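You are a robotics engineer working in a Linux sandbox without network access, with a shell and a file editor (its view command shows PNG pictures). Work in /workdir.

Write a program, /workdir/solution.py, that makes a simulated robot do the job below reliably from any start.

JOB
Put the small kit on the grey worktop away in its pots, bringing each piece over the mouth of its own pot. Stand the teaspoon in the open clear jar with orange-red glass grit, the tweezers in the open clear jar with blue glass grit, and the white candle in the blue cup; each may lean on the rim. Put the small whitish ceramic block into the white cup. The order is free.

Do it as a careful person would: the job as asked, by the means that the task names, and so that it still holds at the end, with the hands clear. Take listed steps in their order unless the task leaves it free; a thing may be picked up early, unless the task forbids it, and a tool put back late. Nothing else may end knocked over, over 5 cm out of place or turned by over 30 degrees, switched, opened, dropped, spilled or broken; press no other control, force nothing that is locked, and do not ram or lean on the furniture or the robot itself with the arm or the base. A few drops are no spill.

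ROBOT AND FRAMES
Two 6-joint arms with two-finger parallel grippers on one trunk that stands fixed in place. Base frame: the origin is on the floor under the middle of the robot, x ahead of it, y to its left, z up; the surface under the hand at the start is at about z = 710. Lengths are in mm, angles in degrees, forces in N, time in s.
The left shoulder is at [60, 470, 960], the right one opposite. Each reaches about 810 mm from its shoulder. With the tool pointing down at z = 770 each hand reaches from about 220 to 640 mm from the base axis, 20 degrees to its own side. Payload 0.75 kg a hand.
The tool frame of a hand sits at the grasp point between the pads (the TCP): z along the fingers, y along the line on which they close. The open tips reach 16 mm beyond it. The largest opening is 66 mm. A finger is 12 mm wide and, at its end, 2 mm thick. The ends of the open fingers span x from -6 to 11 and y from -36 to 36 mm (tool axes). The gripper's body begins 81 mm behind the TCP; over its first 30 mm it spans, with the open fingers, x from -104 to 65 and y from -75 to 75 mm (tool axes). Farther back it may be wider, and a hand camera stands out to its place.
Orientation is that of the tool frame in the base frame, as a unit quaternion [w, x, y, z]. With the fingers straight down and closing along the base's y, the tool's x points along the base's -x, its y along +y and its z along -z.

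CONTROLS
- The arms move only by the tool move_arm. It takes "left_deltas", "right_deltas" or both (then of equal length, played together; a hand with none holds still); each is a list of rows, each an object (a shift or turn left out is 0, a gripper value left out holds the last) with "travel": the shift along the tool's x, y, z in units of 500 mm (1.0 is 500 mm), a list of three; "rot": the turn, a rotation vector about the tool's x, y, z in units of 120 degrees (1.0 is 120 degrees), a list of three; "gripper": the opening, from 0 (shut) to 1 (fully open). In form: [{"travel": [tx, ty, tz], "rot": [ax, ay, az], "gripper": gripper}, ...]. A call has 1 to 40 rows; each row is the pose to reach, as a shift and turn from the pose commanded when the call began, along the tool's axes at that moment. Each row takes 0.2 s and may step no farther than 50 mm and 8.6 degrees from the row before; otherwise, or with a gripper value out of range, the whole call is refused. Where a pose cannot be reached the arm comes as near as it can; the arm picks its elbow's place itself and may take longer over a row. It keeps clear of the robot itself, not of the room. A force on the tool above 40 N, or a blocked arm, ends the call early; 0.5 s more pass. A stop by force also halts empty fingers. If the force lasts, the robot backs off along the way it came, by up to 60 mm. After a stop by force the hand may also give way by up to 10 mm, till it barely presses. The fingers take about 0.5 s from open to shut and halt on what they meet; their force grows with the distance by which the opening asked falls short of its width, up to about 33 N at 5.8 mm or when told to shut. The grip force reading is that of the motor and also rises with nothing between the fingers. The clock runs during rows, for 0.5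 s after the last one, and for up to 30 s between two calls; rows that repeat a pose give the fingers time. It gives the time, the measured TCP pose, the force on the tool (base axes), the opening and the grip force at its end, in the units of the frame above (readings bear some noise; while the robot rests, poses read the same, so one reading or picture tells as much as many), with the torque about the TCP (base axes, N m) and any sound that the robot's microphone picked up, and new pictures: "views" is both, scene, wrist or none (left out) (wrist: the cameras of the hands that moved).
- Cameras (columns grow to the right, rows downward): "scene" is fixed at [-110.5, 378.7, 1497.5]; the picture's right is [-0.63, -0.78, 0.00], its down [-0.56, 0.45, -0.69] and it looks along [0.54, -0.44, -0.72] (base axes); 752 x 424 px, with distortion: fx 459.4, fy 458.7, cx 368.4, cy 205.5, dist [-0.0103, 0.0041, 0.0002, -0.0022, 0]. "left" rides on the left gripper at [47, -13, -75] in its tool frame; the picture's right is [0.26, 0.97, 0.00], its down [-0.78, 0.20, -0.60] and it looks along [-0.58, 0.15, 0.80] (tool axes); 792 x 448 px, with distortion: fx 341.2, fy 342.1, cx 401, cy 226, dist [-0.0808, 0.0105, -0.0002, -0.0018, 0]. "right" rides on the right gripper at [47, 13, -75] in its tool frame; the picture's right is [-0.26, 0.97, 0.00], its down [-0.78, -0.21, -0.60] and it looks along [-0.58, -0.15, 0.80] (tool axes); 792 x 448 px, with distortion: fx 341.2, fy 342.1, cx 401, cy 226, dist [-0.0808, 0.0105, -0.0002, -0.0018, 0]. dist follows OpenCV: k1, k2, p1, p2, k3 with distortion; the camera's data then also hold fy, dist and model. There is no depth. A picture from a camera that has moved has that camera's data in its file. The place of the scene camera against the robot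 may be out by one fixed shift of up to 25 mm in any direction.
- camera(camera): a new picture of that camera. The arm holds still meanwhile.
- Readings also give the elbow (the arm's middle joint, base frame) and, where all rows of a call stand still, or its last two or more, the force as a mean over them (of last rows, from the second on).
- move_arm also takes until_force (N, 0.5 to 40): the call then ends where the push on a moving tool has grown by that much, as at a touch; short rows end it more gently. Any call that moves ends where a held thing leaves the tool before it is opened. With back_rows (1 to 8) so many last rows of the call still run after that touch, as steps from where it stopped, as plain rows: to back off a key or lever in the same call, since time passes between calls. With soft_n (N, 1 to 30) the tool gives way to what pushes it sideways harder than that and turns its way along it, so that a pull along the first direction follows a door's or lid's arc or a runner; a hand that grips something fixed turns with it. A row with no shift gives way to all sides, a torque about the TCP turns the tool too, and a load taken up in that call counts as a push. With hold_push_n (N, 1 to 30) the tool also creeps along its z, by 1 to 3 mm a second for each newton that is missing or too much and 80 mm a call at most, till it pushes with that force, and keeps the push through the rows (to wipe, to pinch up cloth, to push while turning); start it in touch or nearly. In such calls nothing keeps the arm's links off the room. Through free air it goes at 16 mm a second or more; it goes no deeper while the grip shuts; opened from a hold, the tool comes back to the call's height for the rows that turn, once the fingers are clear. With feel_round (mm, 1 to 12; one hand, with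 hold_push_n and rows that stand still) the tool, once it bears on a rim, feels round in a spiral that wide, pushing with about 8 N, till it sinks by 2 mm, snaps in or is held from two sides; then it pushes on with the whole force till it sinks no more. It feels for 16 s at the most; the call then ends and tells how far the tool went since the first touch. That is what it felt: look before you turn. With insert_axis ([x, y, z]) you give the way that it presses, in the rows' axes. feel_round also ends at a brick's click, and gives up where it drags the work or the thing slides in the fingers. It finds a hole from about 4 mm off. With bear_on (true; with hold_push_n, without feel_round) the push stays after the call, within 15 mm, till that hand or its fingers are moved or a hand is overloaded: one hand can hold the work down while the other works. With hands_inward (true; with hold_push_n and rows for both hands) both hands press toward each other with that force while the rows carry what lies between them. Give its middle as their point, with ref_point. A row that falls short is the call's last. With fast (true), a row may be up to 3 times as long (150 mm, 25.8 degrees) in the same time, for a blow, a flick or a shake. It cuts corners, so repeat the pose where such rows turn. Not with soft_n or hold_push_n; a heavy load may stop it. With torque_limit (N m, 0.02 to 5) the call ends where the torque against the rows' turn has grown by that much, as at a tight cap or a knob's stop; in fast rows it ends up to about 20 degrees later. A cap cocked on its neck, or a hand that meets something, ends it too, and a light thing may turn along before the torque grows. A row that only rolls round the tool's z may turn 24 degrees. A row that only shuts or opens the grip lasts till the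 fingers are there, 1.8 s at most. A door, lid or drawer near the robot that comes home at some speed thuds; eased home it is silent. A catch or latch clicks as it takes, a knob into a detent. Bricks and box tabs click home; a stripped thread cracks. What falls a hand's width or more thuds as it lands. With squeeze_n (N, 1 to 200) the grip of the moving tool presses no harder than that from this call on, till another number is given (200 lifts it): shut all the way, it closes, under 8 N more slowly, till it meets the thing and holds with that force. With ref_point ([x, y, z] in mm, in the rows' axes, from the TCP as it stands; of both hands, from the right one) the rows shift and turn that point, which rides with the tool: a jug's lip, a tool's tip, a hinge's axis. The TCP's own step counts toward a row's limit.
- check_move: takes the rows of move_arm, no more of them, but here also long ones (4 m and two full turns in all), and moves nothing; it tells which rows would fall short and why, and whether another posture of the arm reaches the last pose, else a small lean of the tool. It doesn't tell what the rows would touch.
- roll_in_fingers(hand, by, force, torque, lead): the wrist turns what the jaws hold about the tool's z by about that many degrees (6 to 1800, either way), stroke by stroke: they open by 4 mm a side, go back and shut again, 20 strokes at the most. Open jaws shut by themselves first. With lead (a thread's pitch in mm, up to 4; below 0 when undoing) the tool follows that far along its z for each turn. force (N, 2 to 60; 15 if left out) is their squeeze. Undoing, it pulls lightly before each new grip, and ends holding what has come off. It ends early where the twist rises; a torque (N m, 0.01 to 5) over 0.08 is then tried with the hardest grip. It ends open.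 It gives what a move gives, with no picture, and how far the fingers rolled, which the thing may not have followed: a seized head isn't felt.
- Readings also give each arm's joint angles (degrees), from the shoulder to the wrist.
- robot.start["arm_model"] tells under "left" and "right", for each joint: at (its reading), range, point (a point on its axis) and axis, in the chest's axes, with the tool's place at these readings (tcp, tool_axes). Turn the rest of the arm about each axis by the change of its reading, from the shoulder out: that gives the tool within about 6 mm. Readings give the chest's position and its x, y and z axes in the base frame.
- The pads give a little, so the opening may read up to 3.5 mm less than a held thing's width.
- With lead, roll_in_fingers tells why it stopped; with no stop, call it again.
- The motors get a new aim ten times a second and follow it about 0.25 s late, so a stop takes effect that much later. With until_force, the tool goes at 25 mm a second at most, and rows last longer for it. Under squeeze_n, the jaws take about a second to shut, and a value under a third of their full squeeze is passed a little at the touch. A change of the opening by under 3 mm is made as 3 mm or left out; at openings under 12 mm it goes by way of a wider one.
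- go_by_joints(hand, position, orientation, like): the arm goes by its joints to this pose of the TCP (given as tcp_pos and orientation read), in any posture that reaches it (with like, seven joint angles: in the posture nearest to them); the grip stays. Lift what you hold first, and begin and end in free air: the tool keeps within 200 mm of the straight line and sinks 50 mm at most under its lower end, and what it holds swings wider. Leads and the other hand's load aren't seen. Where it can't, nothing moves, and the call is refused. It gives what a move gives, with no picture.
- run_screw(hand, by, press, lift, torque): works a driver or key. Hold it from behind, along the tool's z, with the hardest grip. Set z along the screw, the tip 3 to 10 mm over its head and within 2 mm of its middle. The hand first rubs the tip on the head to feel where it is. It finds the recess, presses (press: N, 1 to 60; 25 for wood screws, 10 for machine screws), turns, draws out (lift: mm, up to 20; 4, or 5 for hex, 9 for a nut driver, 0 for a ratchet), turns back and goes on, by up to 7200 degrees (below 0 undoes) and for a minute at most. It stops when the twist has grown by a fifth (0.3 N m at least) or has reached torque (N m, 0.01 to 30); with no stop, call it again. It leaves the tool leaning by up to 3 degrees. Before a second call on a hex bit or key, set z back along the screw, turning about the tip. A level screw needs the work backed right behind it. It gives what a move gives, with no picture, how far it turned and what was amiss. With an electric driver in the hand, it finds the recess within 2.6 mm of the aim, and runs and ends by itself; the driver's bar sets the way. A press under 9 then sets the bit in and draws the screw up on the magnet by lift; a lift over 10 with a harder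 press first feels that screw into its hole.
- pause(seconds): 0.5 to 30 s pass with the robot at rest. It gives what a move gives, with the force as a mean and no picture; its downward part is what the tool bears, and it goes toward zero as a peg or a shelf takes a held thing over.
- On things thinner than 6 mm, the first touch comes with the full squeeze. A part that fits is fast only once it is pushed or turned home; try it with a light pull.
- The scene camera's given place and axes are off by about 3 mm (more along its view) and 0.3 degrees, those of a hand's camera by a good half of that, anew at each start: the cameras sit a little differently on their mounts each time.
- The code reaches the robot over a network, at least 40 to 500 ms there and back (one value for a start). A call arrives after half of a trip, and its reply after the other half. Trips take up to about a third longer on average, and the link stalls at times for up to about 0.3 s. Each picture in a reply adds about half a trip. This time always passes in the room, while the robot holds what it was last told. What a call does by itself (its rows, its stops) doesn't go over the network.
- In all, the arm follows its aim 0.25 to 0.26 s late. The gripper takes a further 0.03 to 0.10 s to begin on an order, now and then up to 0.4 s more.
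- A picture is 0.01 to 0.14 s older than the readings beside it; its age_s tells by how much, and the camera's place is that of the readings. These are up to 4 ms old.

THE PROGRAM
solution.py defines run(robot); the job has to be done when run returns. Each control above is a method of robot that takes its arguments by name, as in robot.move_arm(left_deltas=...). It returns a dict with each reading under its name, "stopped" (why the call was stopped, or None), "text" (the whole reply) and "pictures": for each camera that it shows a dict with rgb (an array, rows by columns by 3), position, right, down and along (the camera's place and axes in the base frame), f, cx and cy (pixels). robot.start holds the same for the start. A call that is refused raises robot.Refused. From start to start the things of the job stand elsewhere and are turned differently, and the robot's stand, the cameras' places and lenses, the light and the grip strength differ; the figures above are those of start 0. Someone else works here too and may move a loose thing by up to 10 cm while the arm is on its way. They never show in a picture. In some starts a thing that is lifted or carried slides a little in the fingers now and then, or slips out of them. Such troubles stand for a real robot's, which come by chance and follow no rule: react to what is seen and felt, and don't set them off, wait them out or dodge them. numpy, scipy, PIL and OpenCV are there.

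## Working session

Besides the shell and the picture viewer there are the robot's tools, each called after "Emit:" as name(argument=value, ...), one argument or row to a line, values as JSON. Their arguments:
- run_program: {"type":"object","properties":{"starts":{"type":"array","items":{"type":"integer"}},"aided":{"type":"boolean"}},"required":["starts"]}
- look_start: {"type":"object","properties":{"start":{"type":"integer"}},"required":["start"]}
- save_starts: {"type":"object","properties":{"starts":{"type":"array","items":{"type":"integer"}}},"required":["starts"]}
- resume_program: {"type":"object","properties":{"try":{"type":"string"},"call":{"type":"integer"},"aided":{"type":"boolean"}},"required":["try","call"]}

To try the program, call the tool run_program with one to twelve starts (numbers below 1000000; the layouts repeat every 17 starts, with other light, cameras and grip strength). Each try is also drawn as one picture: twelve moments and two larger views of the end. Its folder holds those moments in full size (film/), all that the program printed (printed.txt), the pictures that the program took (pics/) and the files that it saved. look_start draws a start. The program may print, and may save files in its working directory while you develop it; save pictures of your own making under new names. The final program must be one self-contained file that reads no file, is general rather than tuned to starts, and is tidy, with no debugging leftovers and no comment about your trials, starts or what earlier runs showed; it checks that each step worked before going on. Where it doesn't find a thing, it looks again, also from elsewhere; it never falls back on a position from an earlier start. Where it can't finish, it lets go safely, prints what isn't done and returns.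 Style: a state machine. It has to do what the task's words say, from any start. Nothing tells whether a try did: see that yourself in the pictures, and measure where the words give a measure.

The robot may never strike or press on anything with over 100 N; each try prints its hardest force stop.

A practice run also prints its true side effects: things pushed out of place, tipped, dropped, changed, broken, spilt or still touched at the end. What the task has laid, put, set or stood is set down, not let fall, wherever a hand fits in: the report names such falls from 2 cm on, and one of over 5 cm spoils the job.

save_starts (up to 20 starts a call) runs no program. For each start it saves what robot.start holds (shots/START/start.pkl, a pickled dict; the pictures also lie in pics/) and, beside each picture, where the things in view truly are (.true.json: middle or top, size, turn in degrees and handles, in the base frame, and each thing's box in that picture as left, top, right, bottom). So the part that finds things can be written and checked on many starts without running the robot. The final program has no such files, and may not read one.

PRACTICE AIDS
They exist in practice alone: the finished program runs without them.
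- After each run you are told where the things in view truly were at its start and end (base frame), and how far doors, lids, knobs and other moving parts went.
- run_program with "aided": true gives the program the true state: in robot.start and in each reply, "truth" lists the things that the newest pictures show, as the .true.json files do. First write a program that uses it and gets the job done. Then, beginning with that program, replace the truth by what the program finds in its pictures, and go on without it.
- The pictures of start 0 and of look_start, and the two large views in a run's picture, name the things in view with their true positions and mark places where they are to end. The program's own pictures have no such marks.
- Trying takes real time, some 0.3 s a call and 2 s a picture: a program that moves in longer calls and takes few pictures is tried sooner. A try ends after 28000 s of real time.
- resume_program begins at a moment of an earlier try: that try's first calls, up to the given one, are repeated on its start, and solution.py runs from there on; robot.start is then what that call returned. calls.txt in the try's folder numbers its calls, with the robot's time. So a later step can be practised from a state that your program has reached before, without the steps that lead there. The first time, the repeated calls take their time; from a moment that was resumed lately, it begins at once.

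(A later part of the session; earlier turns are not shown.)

```bash
cd /workdir && wc -l src/*.py && cat build.py
```

```text
    44 src/dev_log.py
   100 src/p10_base.py
   212 src/p20_arm.py
   174 src/p30_view.py
    80 src/p35_shape.py
   219 src/p40_bench.py
   298 src/p45_sight.py
   376 src/p50_plan.py
   408 src/p60_job.py
    39 src/x_common.py
    25 src/x_survey.py
    55 src/x_survey2.py
    93 src/x_try1.py
  2123 total
#!/usr/bin/env python3
"""build.py final | dev | <experiment file>"""
import sys,glob,re
mode=sys.argv[1]
parts=sorted(glob.glob('/workdir/src/p*.py'))
s=''.join(open(p).read() for p in parts)
if mode=='final':
    s=''.join(l for l in s.splitlines(True) if '#dev' not in l)
else:
    if mode!='dev': s+='\n\n'+open(mode).read()
    s+=open('/workdir/src/dev_log.py').read()
open('/workdir/solution.py','w').write(s.rstrip()+'\n')
```

```bash
cd /workdir && cat src/p10_base.py src/p20_arm.py
```

```text
"""Put the small kit on the worktop away in its pots.

The arms first photograph the bench and work out the zero errors of their joints from the
pictures. Then each piece is found, gripped, turned upright, checked over its pot with the
other hand's camera, lowered to the pot's floor and let go.

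Lengths are in mm and angles in degrees. Poses are true poses in the base frame.
"""
import itertools
from dataclasses import dataclass, replace
from enum import Enum
from functools import partial

import cv2
import numpy as np
from scipy.spatial.transform import Rotation

TABLE_Z = 710.0
FULL_OPENING = 66.0
HOVER = 90.0
OVER_RIM = 28.0
UP = np.array([0.0, 0.0, 1.0])
TOOL_DOWN = np.diag([-1.0, 1.0, -1.0])
FINGERTIPS = np.array([(x, y, 17.0) for x in (-4.0, 7.0) for y in (-1.0, 1.0)])

# A grip is a row of: which end of the piece is its foot, the distance from the foot, the tool's tilt
# toward the foot, its lean to the side, whether it is turned half round, the opening, an offset to the
# side and a penalty. With an offset it is a rake: both fingers stand beside the piece, tilted over it.
END, REACH, TILT, LEAN, FLIP, OPENING, BESIDE, PENALTY = range(8)


class Trouble(Exception):
    """A step did not work out."""


class Stopped(Trouble):
    """The robot ended a move early."""


class Moved(Trouble):
    """A thing is not seen where it was."""


# ------------------------------------------------------------------ geometry

def norm(v):
    return np.linalg.norm(v, axis=-1)


def unit(v):
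    return v / np.maximum(norm(v), 1e-9)[..., None]


def euler(axes, *angles):
    """Rotation matrices for turns about the moving axes; the angles may be arrays."""
    angles = np.stack(np.broadcast_arrays(*angles), -1)
    flat = Rotation.from_euler(axes, angles.reshape(-1, len(axes)), degrees=True)
    return flat.as_matrix().reshape(angles.shape[:-1] + (3, 3))


def turn_matrix(rotvec):
    return Rotation.from_rotvec(rotvec, degrees=True).as_matrix()


def turn_vector(matrix):
    return Rotation.from_matrix(matrix).as_rotvec(degrees=True)


def wrap(angle, period=360.0):
    return (angle + period / 2) % period - period / 2


def heading(angle):
    """The level unit vector at this angle from the base's x."""
    a = np.radians(angle)
    return np.stack([np.cos(a), np.sin(a), 0 * a], -1)


def bearing(v):
    return np.degrees(np.arctan2(v[..., 1], v[..., 0]))


def ring(centre, radius, count=24):
    return centre + radius * heading(np.arange(count) * 360.0 / count)


def grid(*axes):
    return np.array(list(itertools.product(*axes)), float)


def in_batches(function, size, *arrays):
    """The function of the arrays, worked out `size` rows at a time to save memory."""
    return np.concatenate([function(*(rows[k:k + size] for rows in arrays)) for k in range(0, len(arrays[0]), size)])


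def carried(points, pos, rot):
    """Points given in a tool's frame, in the base frame; pos and rot may be stacks."""
    return pos[..., None, :] + points @ np.swapaxes(rot, -1, -2)


# ------------------------------------------------------------------ the arms

class Arm:
    """One arm: its kinematics, and moves that make up for its joints' sag and friction.

    Joint values are true angles, that is the readings plus the calibrated zero errors.
    """

    JOINTS = [0, 1, 3, 4, 5, 6]
    ROW_MM, ROW_DEG, ROWS = 40.0, 7.0, 40

    def __init__(self, robot, name):
        self.robot, self.name = robot, name
        model, chest = robot.start["arm_model"][name], robot.start["chest position"]
        points = np.array(model["point"])[self.JOINTS] + chest
        self.shoulder = points[1]
        self.side = np.sign(self.shoulder[1])
        self.spin = np.sign(model["axis"][0][2])
        self.upper, self.fore = norm(points[2] - points[1]), norm(points[4] - points[2])
        self.hand = norm(np.array(model["tcp"]) + chest - points[4])
        outward = (points[2] - points[1]) @ heading(self.spin * model["at"][0])
        self.crank = np.degrees(np.arcsin(outward / self.upper)) - model["at"][1]
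        self.limits = np.array(model["range"])[self.JOINTS]
        self.zero, self.mount, self.shift = np.zeros(6), np.zeros(6), np.zeros(3)
        self.command = self.partner = self.camera = self.home = self.hold = None
        self.read(robot.start)

    # kinematics

    def links(self, q):
        """Elbow, wrist, TCP and tool orientation for joint values of shape (..., 6)."""
        a, b, c, d, e, f = np.moveaxis(np.asarray(q, float), -1, 0)
        elbow = self.shoulder + self.upper * euler("ZY", self.spin * a, b + self.crank)[..., 2]
        forearm = euler("ZY", self.spin * a, b + c)
        wrist = elbow + self.fore * forearm[..., 2]
        rot = forearm @ euler("ZYZ", self.spin * d, e, self.spin * f)
        return elbow, wrist, wrist + self.hand * rot[..., 2], rot

    def pose_at(self, q):
        return self.links(q)[2:]

    def solve(self, pos, rot, branch):
        """Joint values for tool poses, wrist bent to the side `branch`; NaN out of reach."""
        reach = pos - self.hand * rot[..., 2] - self.shoulder
        span = norm(reach)
        with np.errstate(invalid="ignore"):
            lift = np.arccos((self.upper ** 2 + span ** 2 - self.fore ** 2) / (2 * self.upper * span))
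            drop = np.arccos((self.fore ** 2 + span ** 2 - self.upper ** 2) / (2 * self.fore * span))
        slope = np.arccos(reach[..., 2] / span)
        b = np.degrees(slope - lift) - self.crank
        pitch = np.degrees(slope + drop)
        m = np.swapaxes(euler("ZY", bearing(reach), np.nan_to_num(pitch)), -1, -2) @ rot
        d = np.degrees(np.arctan2(branch * m[..., 1, 2], branch * m[..., 0, 2]))
        e = branch * np.degrees(np.arccos(np.clip(m[..., 2, 2], -1, 1)))
        f = np.degrees(np.arctan2(branch * m[..., 2, 1], -branch * m[..., 2, 0]))
        return np.stack([self.spin * bearing(reach), b, pitch - b,
                         self.spin * d, e, self.spin * f], -1)

    def solve_near(self, pos, rot, q):
        options = np.array([self.solve(pos, rot, branch) for branch in (1, -1)])
        return options[np.argmin(np.nan_to_num(norm(options - q), nan=1e9))]

    def posture(self, x, y, z, yaw, tilt, roll):
        """Joint values for a pose that is given for the left hand and mirrored for the right."""
        rot = euler("ZY", yaw * self.side, -tilt) @ TOOL_DOWN @ euler("Z", roll * self.side)
        options = np.array([self.solve(np.array([x, y * self.side, z]), rot, branch) for branch in (1, -1)])
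        return options[np.argmin(np.nan_to_num(abs(options[:, 3])) + 1000 * (self.leeway(options) < 3))]

    def leeway(self, q):
        """Degrees left to the nearest joint stop; negative out of reach."""
        reading = q - self.zero
        left = np.minimum(reading - self.limits[:, 0], self.limits[:, 1] - reading)
        return np.nan_to_num(left.min(-1), nan=-99.0)

    def line(self, pos, rot=None, step=8.0):
        """Joint values along the straight way from the present pose."""
        rot = self.rot if rot is None else rot
        turn = turn_vector(rot @ self.rot.T)
        count = int(max(norm(pos - self.pos) / step, 3 * norm(turn) / step)) + 1
        path = [self.q]
        for t in np.linspace(0, 1, count + 1)[1:]:
            path.append(self.solve_near(self.pos + t * (pos - self.pos),
                                        turn_matrix(t * turn) @ self.rot, path[-1]))
        path = np.array(path[1:])
        if self.leeway(path).min() < 0:
            raise Trouble(f"the {self.name} hand can't reach along that line")
        return path

    # readings and moves

    def read(self, reply):
        self.reading = np.array(reply[self.name + "_joint angles"])[self.JOINTS]
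        self.opening = reply[self.name + "_gripper_width"]
        self.push = reply[self.name + "_ft_force"][2]
        self.read_pos = np.array(reply[self.name + "_tcp_pos"])
        self.update_pose()

    def update_pose(self):
        self.q = self.reading + self.zero
        pos, self.rot = self.pose_at(self.q)
        self.pos = pos + self.read_pos + self.shift - self.pose_at(self.reading)[0]

    def set_errors(self, errors):
        """Adopt the joints' zero errors, the camera mount's error and the shoulder's."""
        self.shoulder = self.shoulder + errors[12:] - self.shift
        self.zero, self.mount, self.shift = errors[:6], errors[6:12], errors[12:]
        self.update_pose()

    def slack(self, q):
        """How far each joint sags from its command, and half the width of its friction band."""
        elbow, wrist, tcp, _ = self.links(q)
        out = heading(self.spin * q[0])
        upper, fore, hand = (np.array([elbow - self.shoulder, wrist - elbow, tcp - wrist]) @ out) / 300
        shoulder = 0.09 + 0.94 * upper + 0.72 * fore + 0.1 * hand
        sag = np.array([0, shoulder, 0.11 + 0.2 * fore + 0.17 * hand, 0,
                        0.38 * hand * np.cos(np.radians(q[3])), 0])
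        return sag, np.array([0.19, 0.7 + 0.33 * abs(shoulder), 0.56, 0.3, 0.3, 0.3])

    def aim(self, q, previous, command):
        """The command that brings each joint from `previous` to `q`."""
        sag, band = self.slack(q)
        middle = q - self.zero - sag
        step = q - previous
        return np.where(abs(step) > 0.04, middle + band * np.sign(step),
                        np.clip(command, middle - band, middle + band))

    def swing(self, q):
        """Go to joint values through free air; a long move that is refused is tried in halves."""
        command = self.aim(q, self.q, q - self.zero)
        pos, rot = self.pose_at(command)
        x, y, z, w = Rotation.from_matrix(rot).as_quat()
        try:
            reply = self.robot.go_by_joints(hand=self.name, position=(pos - self.shift).tolist(),
                                            orientation=[w, x, y, z], like=np.insert(command, 2, 0.0).tolist())
        except self.robot.Refused as refusal:
            if abs(q - self.q).max() < 16:
                raise Trouble(f"the {self.name} arm refused a move: {refusal}")
            self.swing((self.q + q) / 2)
            return self.swing(q)
        self.command = command
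        self.finish(reply)
        if norm(self.pos - self.pose_at(q)[0]) > 30:
            raise Stopped(f"the {self.name} arm did not arrive")

    def follow(self, path, start=None):
        """Pass through joint values, one row each; `start` is where the arm is taken to be."""
        commands, previous = [self.command], self.q if start is None else start
        for q in path:
            command = self.aim(q, previous, commands[-1])
            (p0, r0), (p1, r1) = self.pose_at(commands[-1]), self.pose_at(command)
            count = int(max(norm(p1 - p0) / self.ROW_MM, norm(turn_vector(r0.T @ r1)) / self.ROW_DEG)) + 1
            commands.extend(np.linspace(commands[-1], command, count + 1)[1:])
            previous = q
        for first in range(1, len(commands), self.ROWS):
            self.send(commands[first:first + self.ROWS])

    def glide(self, pos, rot=None, step=8.0):
        self.follow(self.line(pos, rot, step))

    def send(self, commands, opening=None, **options):
        origin, axes = self.pose_at(self.command)
        rows = []
        for pos, rot in zip(*self.pose_at(np.array(commands))):
            rows.append({"travel": ((pos - origin) @ axes / 500).tolist(),
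                         "rot": (turn_vector(axes.T @ rot) / 120).tolist()})
            if opening is not None:
                rows[-1]["gripper"] = float(np.clip(opening / FULL_OPENING, 0, 1))
        reply = self.robot.move_arm(**{self.name + "_deltas": rows}, **options)
        self.command = commands[-1]
        self.finish(reply)
        return reply

    def finish(self, reply):
        """Take in a reply. After a stop, the robot commands the pose at which it stands."""
        self.read(reply)
        if reply["stopped"]:
            self.command = self.reading.copy()
            raise Stopped(f"the {self.name} arm stopped: {reply['stopped']}")
        if self.hold and self.empty:
            raise Stopped(f"the {self.hold.piece.name} slipped out of the {self.name} hand")

    @property
    def empty(self):
        return self.hold is None or self.opening < self.hold.piece.girth[0]

    def settle(self, pos, rot, within=1.5):
        """Trim the pose till the TCP is where it should be."""
        for _ in range(4):
            if norm(pos - self.pos) < within and norm(turn_vector(rot @ self.rot.T)) < 1.5:
                break
            self.glide(pos, rot)

    def touch_down(self, pos, rot, first=1.0, last=14.0):
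        """Sink through these depths under a pose till the hand lags or pushes, then ease the push."""
        previous, least_lag = None, max(-first, 0)
        for depth in np.arange(first, last, 1.7):
            way = self.line(pos - depth * UP, rot, 2.0)
            self.follow(way if previous is None else way[-1:], previous)
            previous, lag = way[-1], self.pos[2] - pos[2] + depth
            note("touch", depth, self.pos - pos, np.array(self.robot.last[self.name + "_ft_force"]))  #dev
            if lag > least_lag + 3.8 or self.push > 18:
                break
            least_lag = min(least_lag, lag)
        self.send([self.reading - self.slack(self.q)[0]])

    def grip(self, opening):
        self.send([self.command], opening)

    def look(self):
        return View(self, self.send([self.command], views="wrist")["pictures"][self.name])
```

```bash
cd /workdir && cat src/p30_view.py src/p35_shape.py
```

```text
# ------------------------------------------------------------------ pictures

class View:
    """A picture from a hand's camera, with the camera's calibrated pose."""

    def __init__(self, arm, picture):
        self.arm, self.reading, self.opening = arm, arm.reading, arm.opening
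        self.partner_reading, self.partner_opening = arm.partner.reading, arm.partner.opening
        self.rgb = np.ascontiguousarray(picture["rgb"])
        self.focal = np.array([picture["f"], picture.get("fy", picture["f"])])
        self.centre = np.array([picture["cx"], picture["cy"]])
        self.dist = np.array(picture.get("dist", np.zeros(5)), float)
        pos, rot = arm.pose_at(arm.reading)
        axes = np.array([picture["right"], picture["down"], picture["along"]]).T
        self.tool_pos = (np.array(picture["position"]) + arm.shift - pos) @ rot
        self.tool_rot = rot.T @ Rotation.from_matrix(axes).as_matrix()
        self.pos, self.rot = self.pose_for(arm.zero, arm.mount, arm.shift)
        self.mask_robot()

    def mask_robot(self):
        """Mark as not free what the hand's own fingers and the other arm cover."""
        self.free = np.ones(self.rgb.shape[:2], np.uint8)
        for part in finger_parts(self.opening):
            self.blot((part - self.tool_pos) @ self.tool_rot - self.arm.mount[3:])
        partner = self.arm.partner
        for part in arm_parts(partner, self.partner_reading + partner.zero, self.partner_opening):
            self.blot((part - self.pos) @ self.rot)

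    def blot(self, local):
        local = local[local[:, 2] > 0]
        if len(local):
            hull = cv2.convexHull(np.round(self.pixels(local)).astype(np.int32))
            cv2.fillConvexPoly(self.free, hull, 0)
            cv2.polylines(self.free, [hull], True, 0, 14)

    def pose_for(self, zero, mount, shift):
        """The camera's pose, given the errors of the joints' zeros, its mount and the shoulder."""
        pos, rot = self.arm.pose_at(self.reading + zero)
        return (pos + shift - self.arm.shift + rot @ (self.tool_pos + self.tool_rot @ mount[3:]),
                rot @ self.tool_rot @ turn_matrix(mount[:3]))

    def pixels(self, local):
        """Where points given in the camera's frame fall in the picture."""
        xy = local[..., :2] / np.maximum(local[..., 2:], 1e-3)
        xy = xy / np.maximum(norm(xy) / 3, 1)[..., None]
        x, y = xy[..., 0], xy[..., 1]
        k1, k2, p1, p2, k3 = self.dist
        r2 = x * x + y * y
        gain = 1 + r2 * (k1 + r2 * (k2 + r2 * k3))
        bent = np.stack([x * gain + 2 * p1 * x * y + p2 * (r2 + 2 * x * x),
                         y * gain + p1 * (r2 + 2 * y * y) + 2 * p2 * x * y], -1)
        return bent * self.focal + self.centre

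    def project(self, points):
        return self.pixels((points - self.pos) @ self.rot)

    def normalised(self, pixels):
        """Undistorted image coordinates of pixels, as points one unit before the camera."""
        flat = ((np.asarray(pixels, float) - self.centre) / self.focal).reshape(-1, 1, 2)
        xy = cv2.undistortPoints(flat, np.eye(3), self.dist).reshape(-1, 2)
        return np.c_[xy, np.ones(len(xy))]


# ------------------------------------------------------------------ self-calibration

def feature_tracks(views):
    """Features that show in three or more views, as lists of (view index, image coordinates)."""
    sift, matcher = cv2.SIFT_create(1500, contrastThreshold=0.02), cv2.BFMatcher()
    spots, descriptors = [], []
    for view in views:
        keys, found = sift.detectAndCompute(cv2.cvtColor(view.rgb, cv2.COLOR_RGB2GRAY), view.free)
        spots.append(view.normalised([np.subtract(k.pt, 0.25) for k in keys]) if keys else [])
        descriptors.append(found)
    parent = {}

    def root(node):
        while parent.setdefault(node, node) != node:
            node = parent[node]
        return node

    for i, j in itertools.combinations(range(len(views)), 2):
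        if min(len(spots[i]), len(spots[j])) < 12:
            continue
        pairs = np.array([(a.queryIdx, a.trainIdx)
                          for a, b in matcher.knnMatch(descriptors[i], descriptors[j], k=2)
                          if a.distance < 0.72 * b.distance], int).reshape(-1, 2)
        rays_i = unit(spots[i][pairs[:, 0]] @ views[i].rot.T)
        rays_j = unit(spots[j][pairs[:, 1]] @ views[j].rot.T)
        depths = np.arange(120.0, 900.0, 20.0)[:, None, None]
        miss = norm(unit(views[i].pos + depths * rays_i - views[j].pos) - rays_j)
        pairs = pairs[miss.min(0) < 0.2]
        if len(pairs) < 10:
            continue
        _, agree = cv2.findEssentialMat(spots[i][pairs[:, 0], :2], spots[j][pairs[:, 1], :2], np.eye(3),
                                        cv2.RANSAC, 0.999, 1.0 / views[i].focal[0])
        if agree is not None and agree.sum() >= 10:
            for a, b in pairs[agree.ravel() > 0]:
                parent[root((i, a))] = root((j, b))
    groups = {}
    for node in list(parent):
        groups.setdefault(root(node), []).append(node)
    return [[(i, spots[i][k]) for i, k in group] for group in groups.values()
            if len({i for i, _ in group}) == len(group) >= 3]


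def calibrate(arms, views):
    """Bundle adjustment for the joints' zero errors and the cameras' mounts.

    Sets them in the arms, corrects the views' poses and returns the well-seen feature points.
    """
    tracks = feature_tracks(views)
    if len(tracks) < 40:
        raise Trouble("too few features to calibrate the arms")
    seen_in = np.array([i for track in tracks for i, _ in track])
    point_of = np.array([k for k, track in enumerate(tracks) for _ in track])
    spots = np.array([spot for track in tracks for _, spot in track])
    of_arm = [0.6, 0.6, 0.6, 2.5, 2.5, 2.5] + [0.2, 0.2, 0.2, 1.5, 1.5, 4.0] + [6.0, 6.0, 2.0]
    of_view = [0.1, 0.1, 0.1, 0.5, 0.5, 0.5]
    spread = np.array(of_arm * len(arms) + of_view * len(views))
    own = np.array([np.r_[15 * arms.index(view.arm) + np.arange(15), 15 * len(arms) + 6 * i + np.arange(6)]
                    for i, view in enumerate(views)])

    def poses(values):
        both = [view.pose_for(v[:6], v[6:12] + v[15:], v[12:15]) for view, v in zip(views, values)]
        return np.array([b[0] for b in both]), np.array([b[1] for b in both])

    def errors(pose, points):
        local = np.einsum("ni,nij->nj", points[point_of] - pose[0][seen_in], pose[1][seen_in])
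        return (local[:, :2] / np.maximum(local[:, 2:], 20) - spots[:, :2]) * views[0].focal[0]

    def summed(index, terms, size):
        total = np.zeros((size,) + terms.shape[1:])
        np.add.at(total, index, terms)
        return total

    params = np.zeros(len(spread))
    pos, rot = poses(params[own])
    rays = unit(np.einsum("nij,nj->ni", rot[seen_in], spots))
    points = summed(point_of, pos[seen_in] + 400 * rays, len(tracks)) / np.bincount(point_of)[:, None]
    for step in range(30):
        pose = poses(params[own])
        error = errors(pose, points)
        weight = 1 / (1 + norm(error) ** 2 / max(0.7, 40 * 0.75 ** step) ** 2) / 0.5 ** 2
        by_own = np.stack([errors(poses(params[own] + d), points) - error for d in 1e-3 * np.eye(21)], 2) * 1e3
        by_point = np.stack([errors(pose, points + d) - error for d in 1e-2 * np.eye(3)], 2) * 1e2
        by_param = np.zeros((len(error), 2, len(params)))
        np.put_along_axis(by_param, own[seen_in][:, None, :].repeat(2, 1), by_own, 2)
        weighted = by_param * weight[:, None, None]
        point_t = np.swapaxes(by_point, 1, 2) * weight[:, None, None]
        point_inverse = np.linalg.inv(summed(point_of, point_t @ by_point, len(tracks)) + 1e-4 * np.eye(3))
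        point_pull = summed(point_of, point_t @ error[:, :, None], len(tracks))
        link = summed(point_of, point_t @ by_param, len(tracks))
        flat_link = link.reshape(-1, len(params)).T
        normal = (weighted.reshape(-1, len(params)).T @ by_param.reshape(-1, len(params))
                  - flat_link @ (point_inverse @ link).reshape(-1, len(params)) + np.diag(spread ** -2))
        pull = (weighted.reshape(-1, len(params)).T @ error.ravel() + params / spread ** 2
                - flat_link @ (point_inverse @ point_pull).ravel())
        change = -np.linalg.solve(normal, pull)
        params += change
        points -= np.clip(point_inverse @ (point_pull + link @ change[:, None]), -60, 60)[:, :, 0]

    pose = poses(params[own])
    good = norm(errors(pose, points)) < 1.5
    for k, arm in enumerate(arms):
        if sum(good[seen_in == i].sum() >= 10 for i, view in enumerate(views) if view.arm is arm) < 5:
            raise Trouble(f"too few good views to calibrate the {arm.name} arm")
    for k, arm in enumerate(arms):
        arm.set_errors(params[15 * k:15 * k + 15])
    for view, pos, rot in zip(views, *pose):
        view.pos, view.rot = pos, rot
        view.mask_robot()
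    return points[np.bincount(point_of, good) >= 3]


# ------------------------------------------------------------------ shapes

@dataclass
class Shape:
    """How a thing looks. The origin is its middle on the worktop, and x points to its foot.

    `parts` are convex solids, each with the cue that marks it in a picture. `samples` are
    points just inside and outside the outline, by cue. It looks the same after `turn` degrees.
    """
    turn: float
    parts: list
    samples: list

    def solids(self, pos, rot):
        return [carried(part, pos, rot) for _, part in self.parts]


def lofted(turn, *runs):
    """A shape from runs of cross-sections, each run headed by its cue."""
    parts = [(cue, np.concatenate(pair)) for cue, *cuts in runs for pair in zip(cuts, cuts[1:])]
    samples = []
    for cue, *cuts in runs:
        skin = [np.linspace(a, b, int(norm(a - b).max() / 7) + 1, endpoint=False)
                for a, b in zip(cuts, cuts[1:])]
        skin = np.concatenate(skin + [cuts[-1][None]])
        spine = skin.mean(1, keepdims=True)
        halo = skin + 4 * unit(skin - spine)
        ends = [skin[i] + 4 * unit(spine[i] - spine[j]) for i, j in ((0, 1), (-1, -2))]
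        inner = np.concatenate([skin - 0.7 * unit(skin - spine), spine], 1).reshape(-1, 3)
        samples.append((cue, inner, np.concatenate([halo.reshape(-1, 3)] + ends)))
    return Shape(turn, parts, samples)


def oval(x, half_width, low, high):
    a = np.radians(np.arange(8) * 45.0)
    return np.c_[np.full(8, x), half_width * np.cos(a), (low + high + (high - low) * np.sin(a)) / 2]


def block_shape(turn, length, height):
    """A block is known by its top face, as its sides may look as grey as the worktop."""
    def outline(z, grow=0.0):
        corners = np.array([(1, 1), (-1, 1), (-1, -1), (1, -1)]) * [length / 2 + grow, 13 + grow]
        edge = np.linspace(corners, np.roll(corners, 1, 0), 8, endpoint=False).reshape(-1, 2)
        return np.c_[edge, np.full(len(edge), z)]

    parts = [("pale", outline(height)), (None, np.r_[outline(0), outline(height)])]
    return Shape(turn, parts, [("light", outline(height, -1.5), outline(height, 1.5)),
                               ("pale", outline(height, -4), outline(height, 6))])


def cup_shape(cue):
    return lofted(0, (cue, ring(0 * UP, 30, 16), ring(55 * UP, 37, 16)))


def grit_shape(cue):
    return lofted(0, (cue, ring(5 * UP, 30, 24), ring(16 * UP, 29, 24)))


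def rod(*runs):
    """A long shape from runs of ovals, with extra samples that pin down its ends."""
    shape = lofted(360, *[(cue, *[oval(*cut) for cut in cuts]) for cue, *cuts in runs])
    for (cue, *cuts), end, outward in ((runs[0], 0, -1), (runs[-1], -1, 1)):
        xs, half_widths, lows, highs = np.array(cuts, float).T
        back, side = grid(np.arange(1.0, 12.0, 1.5), (-0.7, 0, 0.7)).T
        x = xs[end] - outward * back
        level = np.interp(x, xs, (lows + highs) / 2)
        inner = np.c_[x, side * np.interp(x, xs, half_widths), level]
        beyond = np.c_[xs[end] + outward * back, side * half_widths[end], level]
        beside = np.c_[x, np.sign(side) * (np.interp(x, xs, half_widths) + 3), level][side != 0]
        shape.samples.insert(0, (cue, inner, np.r_[beyond, beside]))
    return shape


TWEEZERS = rod(("black", (-79, 8.5, 0, 2), (-64, 8.5, 0, 2), (-58, 4, 0, 2), (-37, 4, 0, 2)),
               ("metal", (-34, 4, 0, 3), (-10, 5.5, 0, 4), (25, 5.5, 0, 5), (70, 1.5, 0, 7)))
SPOON = rod(("metal", (-69, 4, 0, 3), (21, 2.5, 11, 13), (27, 7, 8, 13), (36, 13, 2, 12), (50, 14, 0, 11),
             (61, 11, 3, 10), (69, 4, 7, 9)))
CANDLE = rod(("pale", (-68, 2, 7, 11), (-58, 9, 0, 18), (67, 9, 0, 18)))
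```

```bash
cd /workdir && cat src/p40_bench.py
```

```text
# ------------------------------------------------------------------ the things and the room

@dataclass(eq=False)
class Thing:
    """A piece or a pot. `pos` is its middle on the worktop, None while that is not known.

    `forms` hold the attributes for each way in which it may be found lying or standing.
    """
    name: str
    shape: Shape
    length: float
    width: float
    height: float
    pos: np.ndarray = None
    yaw: float = 0.0
    CONTRAST, SEEN, FAINT, RIVAL, ASTRAY = 0.62, 0.15, 0.25, 0.04, 13

    def __post_init__(self):
        self.forms, self.excused = [{"shape": self.shape}], {}

    def put(self, place, lengthwise=True):
        """Note a place (x, y, yaw); without `lengthwise`, the thing's place along its length is kept."""
        pos, axis = np.r_[place[:2], TABLE_Z], heading(place[2])
        if self.pos is None or norm(self.pos - pos) > 14:
            self.excused = {}
        self.pos, self.yaw = pos if lengthwise else pos + axis * ((self.pos - pos) @ axis), place[2]

    def distance(self, points):
        offset = points - self.pos
        axis, half = heading(self.yaw), (self.length - self.width) / 2
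        beside = offset - np.clip(offset @ axis, -half, half)[..., None] * axis
        return edge_distance(norm(beside[..., :2]) - self.width / 2, offset[..., 2] - self.height)

    def solids(self):
        return self.shape.solids(self.pos, euler("Z", self.yaw))


@dataclass(eq=False)
class Pot(Thing):
    mouth: float = 0.0
    floor: float = 0.0
    content: Thing = None
    CONTRAST, SEEN, FAINT, RIVAL, ASTRAY = 0.48, 0.6, 0.2, 0.45, 10

    def cone(self):
        """The height and the top radius of the room that a piece leaning in the pot may take."""
        if self.content is None or self.content.standing:
            return self.height, self.mouth
        lean = np.arctan2(1.7 * self.mouth, self.height - self.floor)
        return self.floor + self.content.span, self.content.span * np.sin(lean) - 0.4 * self.mouth

    def distance(self, points):
        top, radius = self.cone()
        offset = points - self.pos
        beside = norm(offset[..., :2]) - radius * np.minimum(offset[..., 2] / top, 1)
        return np.minimum(super().distance(points), edge_distance(beside, offset[..., 2] - top))

    def solids(self):
        top, radius = self.cone()
        rim = ring(self.pos + self.height * UP, self.width / 2)
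        return [np.r_[ring(self.pos, self.width / 2), rim], np.r_[rim, ring(self.pos + top * UP, radius / 2)]]


@dataclass(eq=False)
class Piece(Thing):
    """`girth` bounds the opening of a good grip. `grips` lead straight to the pot; `shifts`
    only serve to move the piece elsewhere. The first of the grips is the best. A piece that is
    not `standing` is turned on end. `gape` is the opening that lets it go in its pot, and its
    foot is first aimed `drop` over the pot's floor."""
    pot: Pot = None
    girth: tuple = ()
    gape: float = 0.0
    grips: np.ndarray = None
    shifts: np.ndarray = None
    standing: bool = False
    drop: float = 2.0
    tries: int = 0
    shifted: int = 0

    @property
    def span(self):
        return self.height if self.standing else self.length

    def disfavour(self, grip, *columns):
        """Add to the penalty of the grips that agree with this one in these columns."""
        for table in (self.grips, self.shifts):
            table[(table == grip)[:, columns].all(1), PENALTY] += 3


def edge_distance(a, b):
    """Distance from a solid, given the distances from two of its square-meeting faces."""
    return np.hypot(np.maximum(a, 0), np.maximum(b, 0)) + np.minimum(np.maximum(a, b), 0)


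def box_points(low, high, step=22.0):
    axes = [np.linspace(a, b, int(np.ceil((b - a) / step)) + 1) for a, b in zip(low, high)]
    points = grid(*axes)
    return points[((points == low) | (points == high)).any(1)]


HAND_BOXES = [box_points((-28, -77, -98), (28, 77, -73)), box_points((30, -25, -95), (66, 25, -70)),
              box_points((-115, -30, -145), (-35, 30, -90))]
HAND_BALLS = np.array([(0, 0, -5, 42), (0, 0, -50, 62), (0, 52, -85, 42), (0, -52, -85, 42),
                       (48, 0, -82, 34), (-75, 0, -118, 58)], float)


def finger_parts(opening):
    """Corners of the convex parts of both fingers, in the tool frame."""
    blade = [(-5, -1, 19), (8, -1, 19), (-5, 2, 19), (8, 2, 19),
             (21, 0, -38), (21, 20, -38), (-22, 0, -47), (-22, 20, -47)]
    knuckle = [(x, y, z) for x, z in ((28, -44), (29, -52), (22, -66), (-24, -47), (-24, -66))
               for y in (0, 25)]
    return [(np.array(part) + [0, opening / 2, 0]) * [1, side, 1]
            for part in (blade, knuckle) for side in (1, -1)]


def hand_points(opening):
    """Points on the hand's skin; `opening` may be an array."""
    points, sides = [], []
    for z in np.arange(17.0, -70.0, -12.0):
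        back, front, thick = (np.interp(-z, (-17, 42), ends) for ends in ((-4, -25), (7, 28), (2, 22)))
        for x in (back, (back + front) / 2, front):
            points += [(x, side * y, z) for side in (1, -1) for y in (0, thick)]
            sides += [(0, side / 2, 0) for side in (1, 1, -1, -1)]
    body = np.concatenate(HAND_BOXES)
    return np.r_[points, body] + np.multiply.outer(opening, np.r_[sides, 0 * body])


def arm_balls(arm, q):
    """Centres and radii of balls that cover the upper arm, the forearm and the wrist."""
    elbow, wrist, tcp, _ = arm.links(q)
    spots = ([(arm.shoulder, elbow, t) for t in (0.6, 0.8, 1.0)]
             + [(elbow, wrist, t) for t in (0.2, 0.4, 0.6, 0.8, 1.0)]
             + [(wrist, tcp, t) for t in (0.2, 0.4)])
    return np.stack([a + t * (b - a) for a, b, t in spots], -2), np.array([55.0] * 4 + [45.0] * 6)


def all_balls(arm, q):
    centres, radii = arm_balls(arm, q)
    return (np.concatenate([centres, carried(HAND_BALLS[:, :3], *arm.pose_at(q))], -2),
            np.r_[radii, HAND_BALLS[:, 3]])


def arm_parts(arm, q, opening):
    """Convex sets of points that together cover the arm and its hand."""
    ball = unit(grid(*[(-1, 0, 1)] * 3))
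    return ([carried(part, *arm.pose_at(q)) for part in finger_parts(opening) + HAND_BOXES]
            + [centre + radius * ball for centre, radius in zip(*arm_balls(arm, q))])


def ball_gaps(points, radii, balls):
    """For each point with its radius, the gap to the nearest of the balls."""
    return (norm(points[..., None, :] - balls[0]) - balls[1]).min(-1) - radii


class Bench:
    """What is known of the room, and how near a posture of an arm comes to it."""

    PLATE_X, PLATE_Z, HALF_WIDTH, HALF_CLEAR = 178.0, 838.0, 660.0, 600.0

    def __init__(self, arms, things):
        self.arms, self.things = arms, things
        self.shelf_x, self.edge_x = np.inf, None

    def with_only(self, things):
        bench = Bench(self.arms, things)
        bench.shelf_x, bench.edge_x = self.shelf_x, self.edge_x
        return bench

    def plate_distance(self, points):
        return edge_distance(points[..., 0] - self.PLATE_X, points[..., 2] - self.PLATE_Z)

    def distance(self, points, ignore=()):
        """Distance from the shelves, the robot's plate and the things; not from the worktop."""
        x, y, z = np.moveaxis(points, -1, 0)
        distances = [self.shelf_x - x, self.plate_distance(points),
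                     edge_distance(self.HALF_WIDTH - abs(y), z - 1050)]
        distances += [thing.distance(points) for thing in self.things
                      if thing.pos is not None and thing not in ignore]
        return np.min(distances, 0)

    def clearance(self, arm, q, opening, load=None, ignore=(), others=None):
        """The least gap round the arm, its hand and its load, for joint values (..., 6).

        The fingertips may touch the worktop. `others` are postures of the other arm to keep
        clear of, by default its present one.
        """
        q = np.nan_to_num(q)
        pos, rot = arm.pose_at(q)
        local = hand_points(opening)
        hand = carried(local, pos, rot)
        centres, radii = arm_balls(arm, q)
        forearm = centres[..., 3:7, :]
        gaps = [self.distance(hand, ignore), hand[..., 2] - TABLE_Z + 50 * (local[..., 2] > -20),
                self.plate_distance(carried(local, *arm.pose_at(q - arm.zero))),
                self.distance(centres, ignore) - radii, centres[..., 2] - TABLE_Z - radii,
                norm(carried(np.array([(-115.0, 0, -145)]), pos, rot) - forearm) - 50]
        balls = all_balls(arm, q)
        if load is not None:
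            held = carried(load.points(), pos, rot)
            gaps += [self.distance(held, ignore) - load.radius, held[..., 2] - TABLE_Z]
            balls = (np.concatenate([balls[0], held], -2), np.r_[balls[1], [load.radius] * held.shape[-2]])
        for posture in [arm.partner.q] if others is None else others:
            gaps.append(ball_gaps(*balls, all_balls(arm.partner, posture)) - 10)
        return np.concatenate(gaps, -1).min(-1)

    def travel_gaps(self, arm, q):
        """For postures (n, 6): the clearance in free air; the gap that the load keeps if it swings
        down in the fingers; and how far it is from the worktop's edge, should it slip out."""
        pos = arm.pose_at(q)[0]
        gaps = np.full((len(q), 3), 99.0)
        gaps[:, 0] = np.minimum(self.clearance(arm, q, arm.opening, arm.hold), pos[:, 2] - TABLE_Z - 40)
        if arm.hold:
            hanging = pos[:, None] - np.linspace(0, norm(arm.hold.points()).max(), 5)[:, None] * UP
            gaps[:, 1] = np.minimum(self.distance(hanging) - arm.hold.radius, hanging[..., 2] - TABLE_Z).min(1)
            gaps[:, 2] = carried(arm.hold.points(), *arm.pose_at(q))[..., 0].mean(1) - self.edge_x
        return gaps
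```

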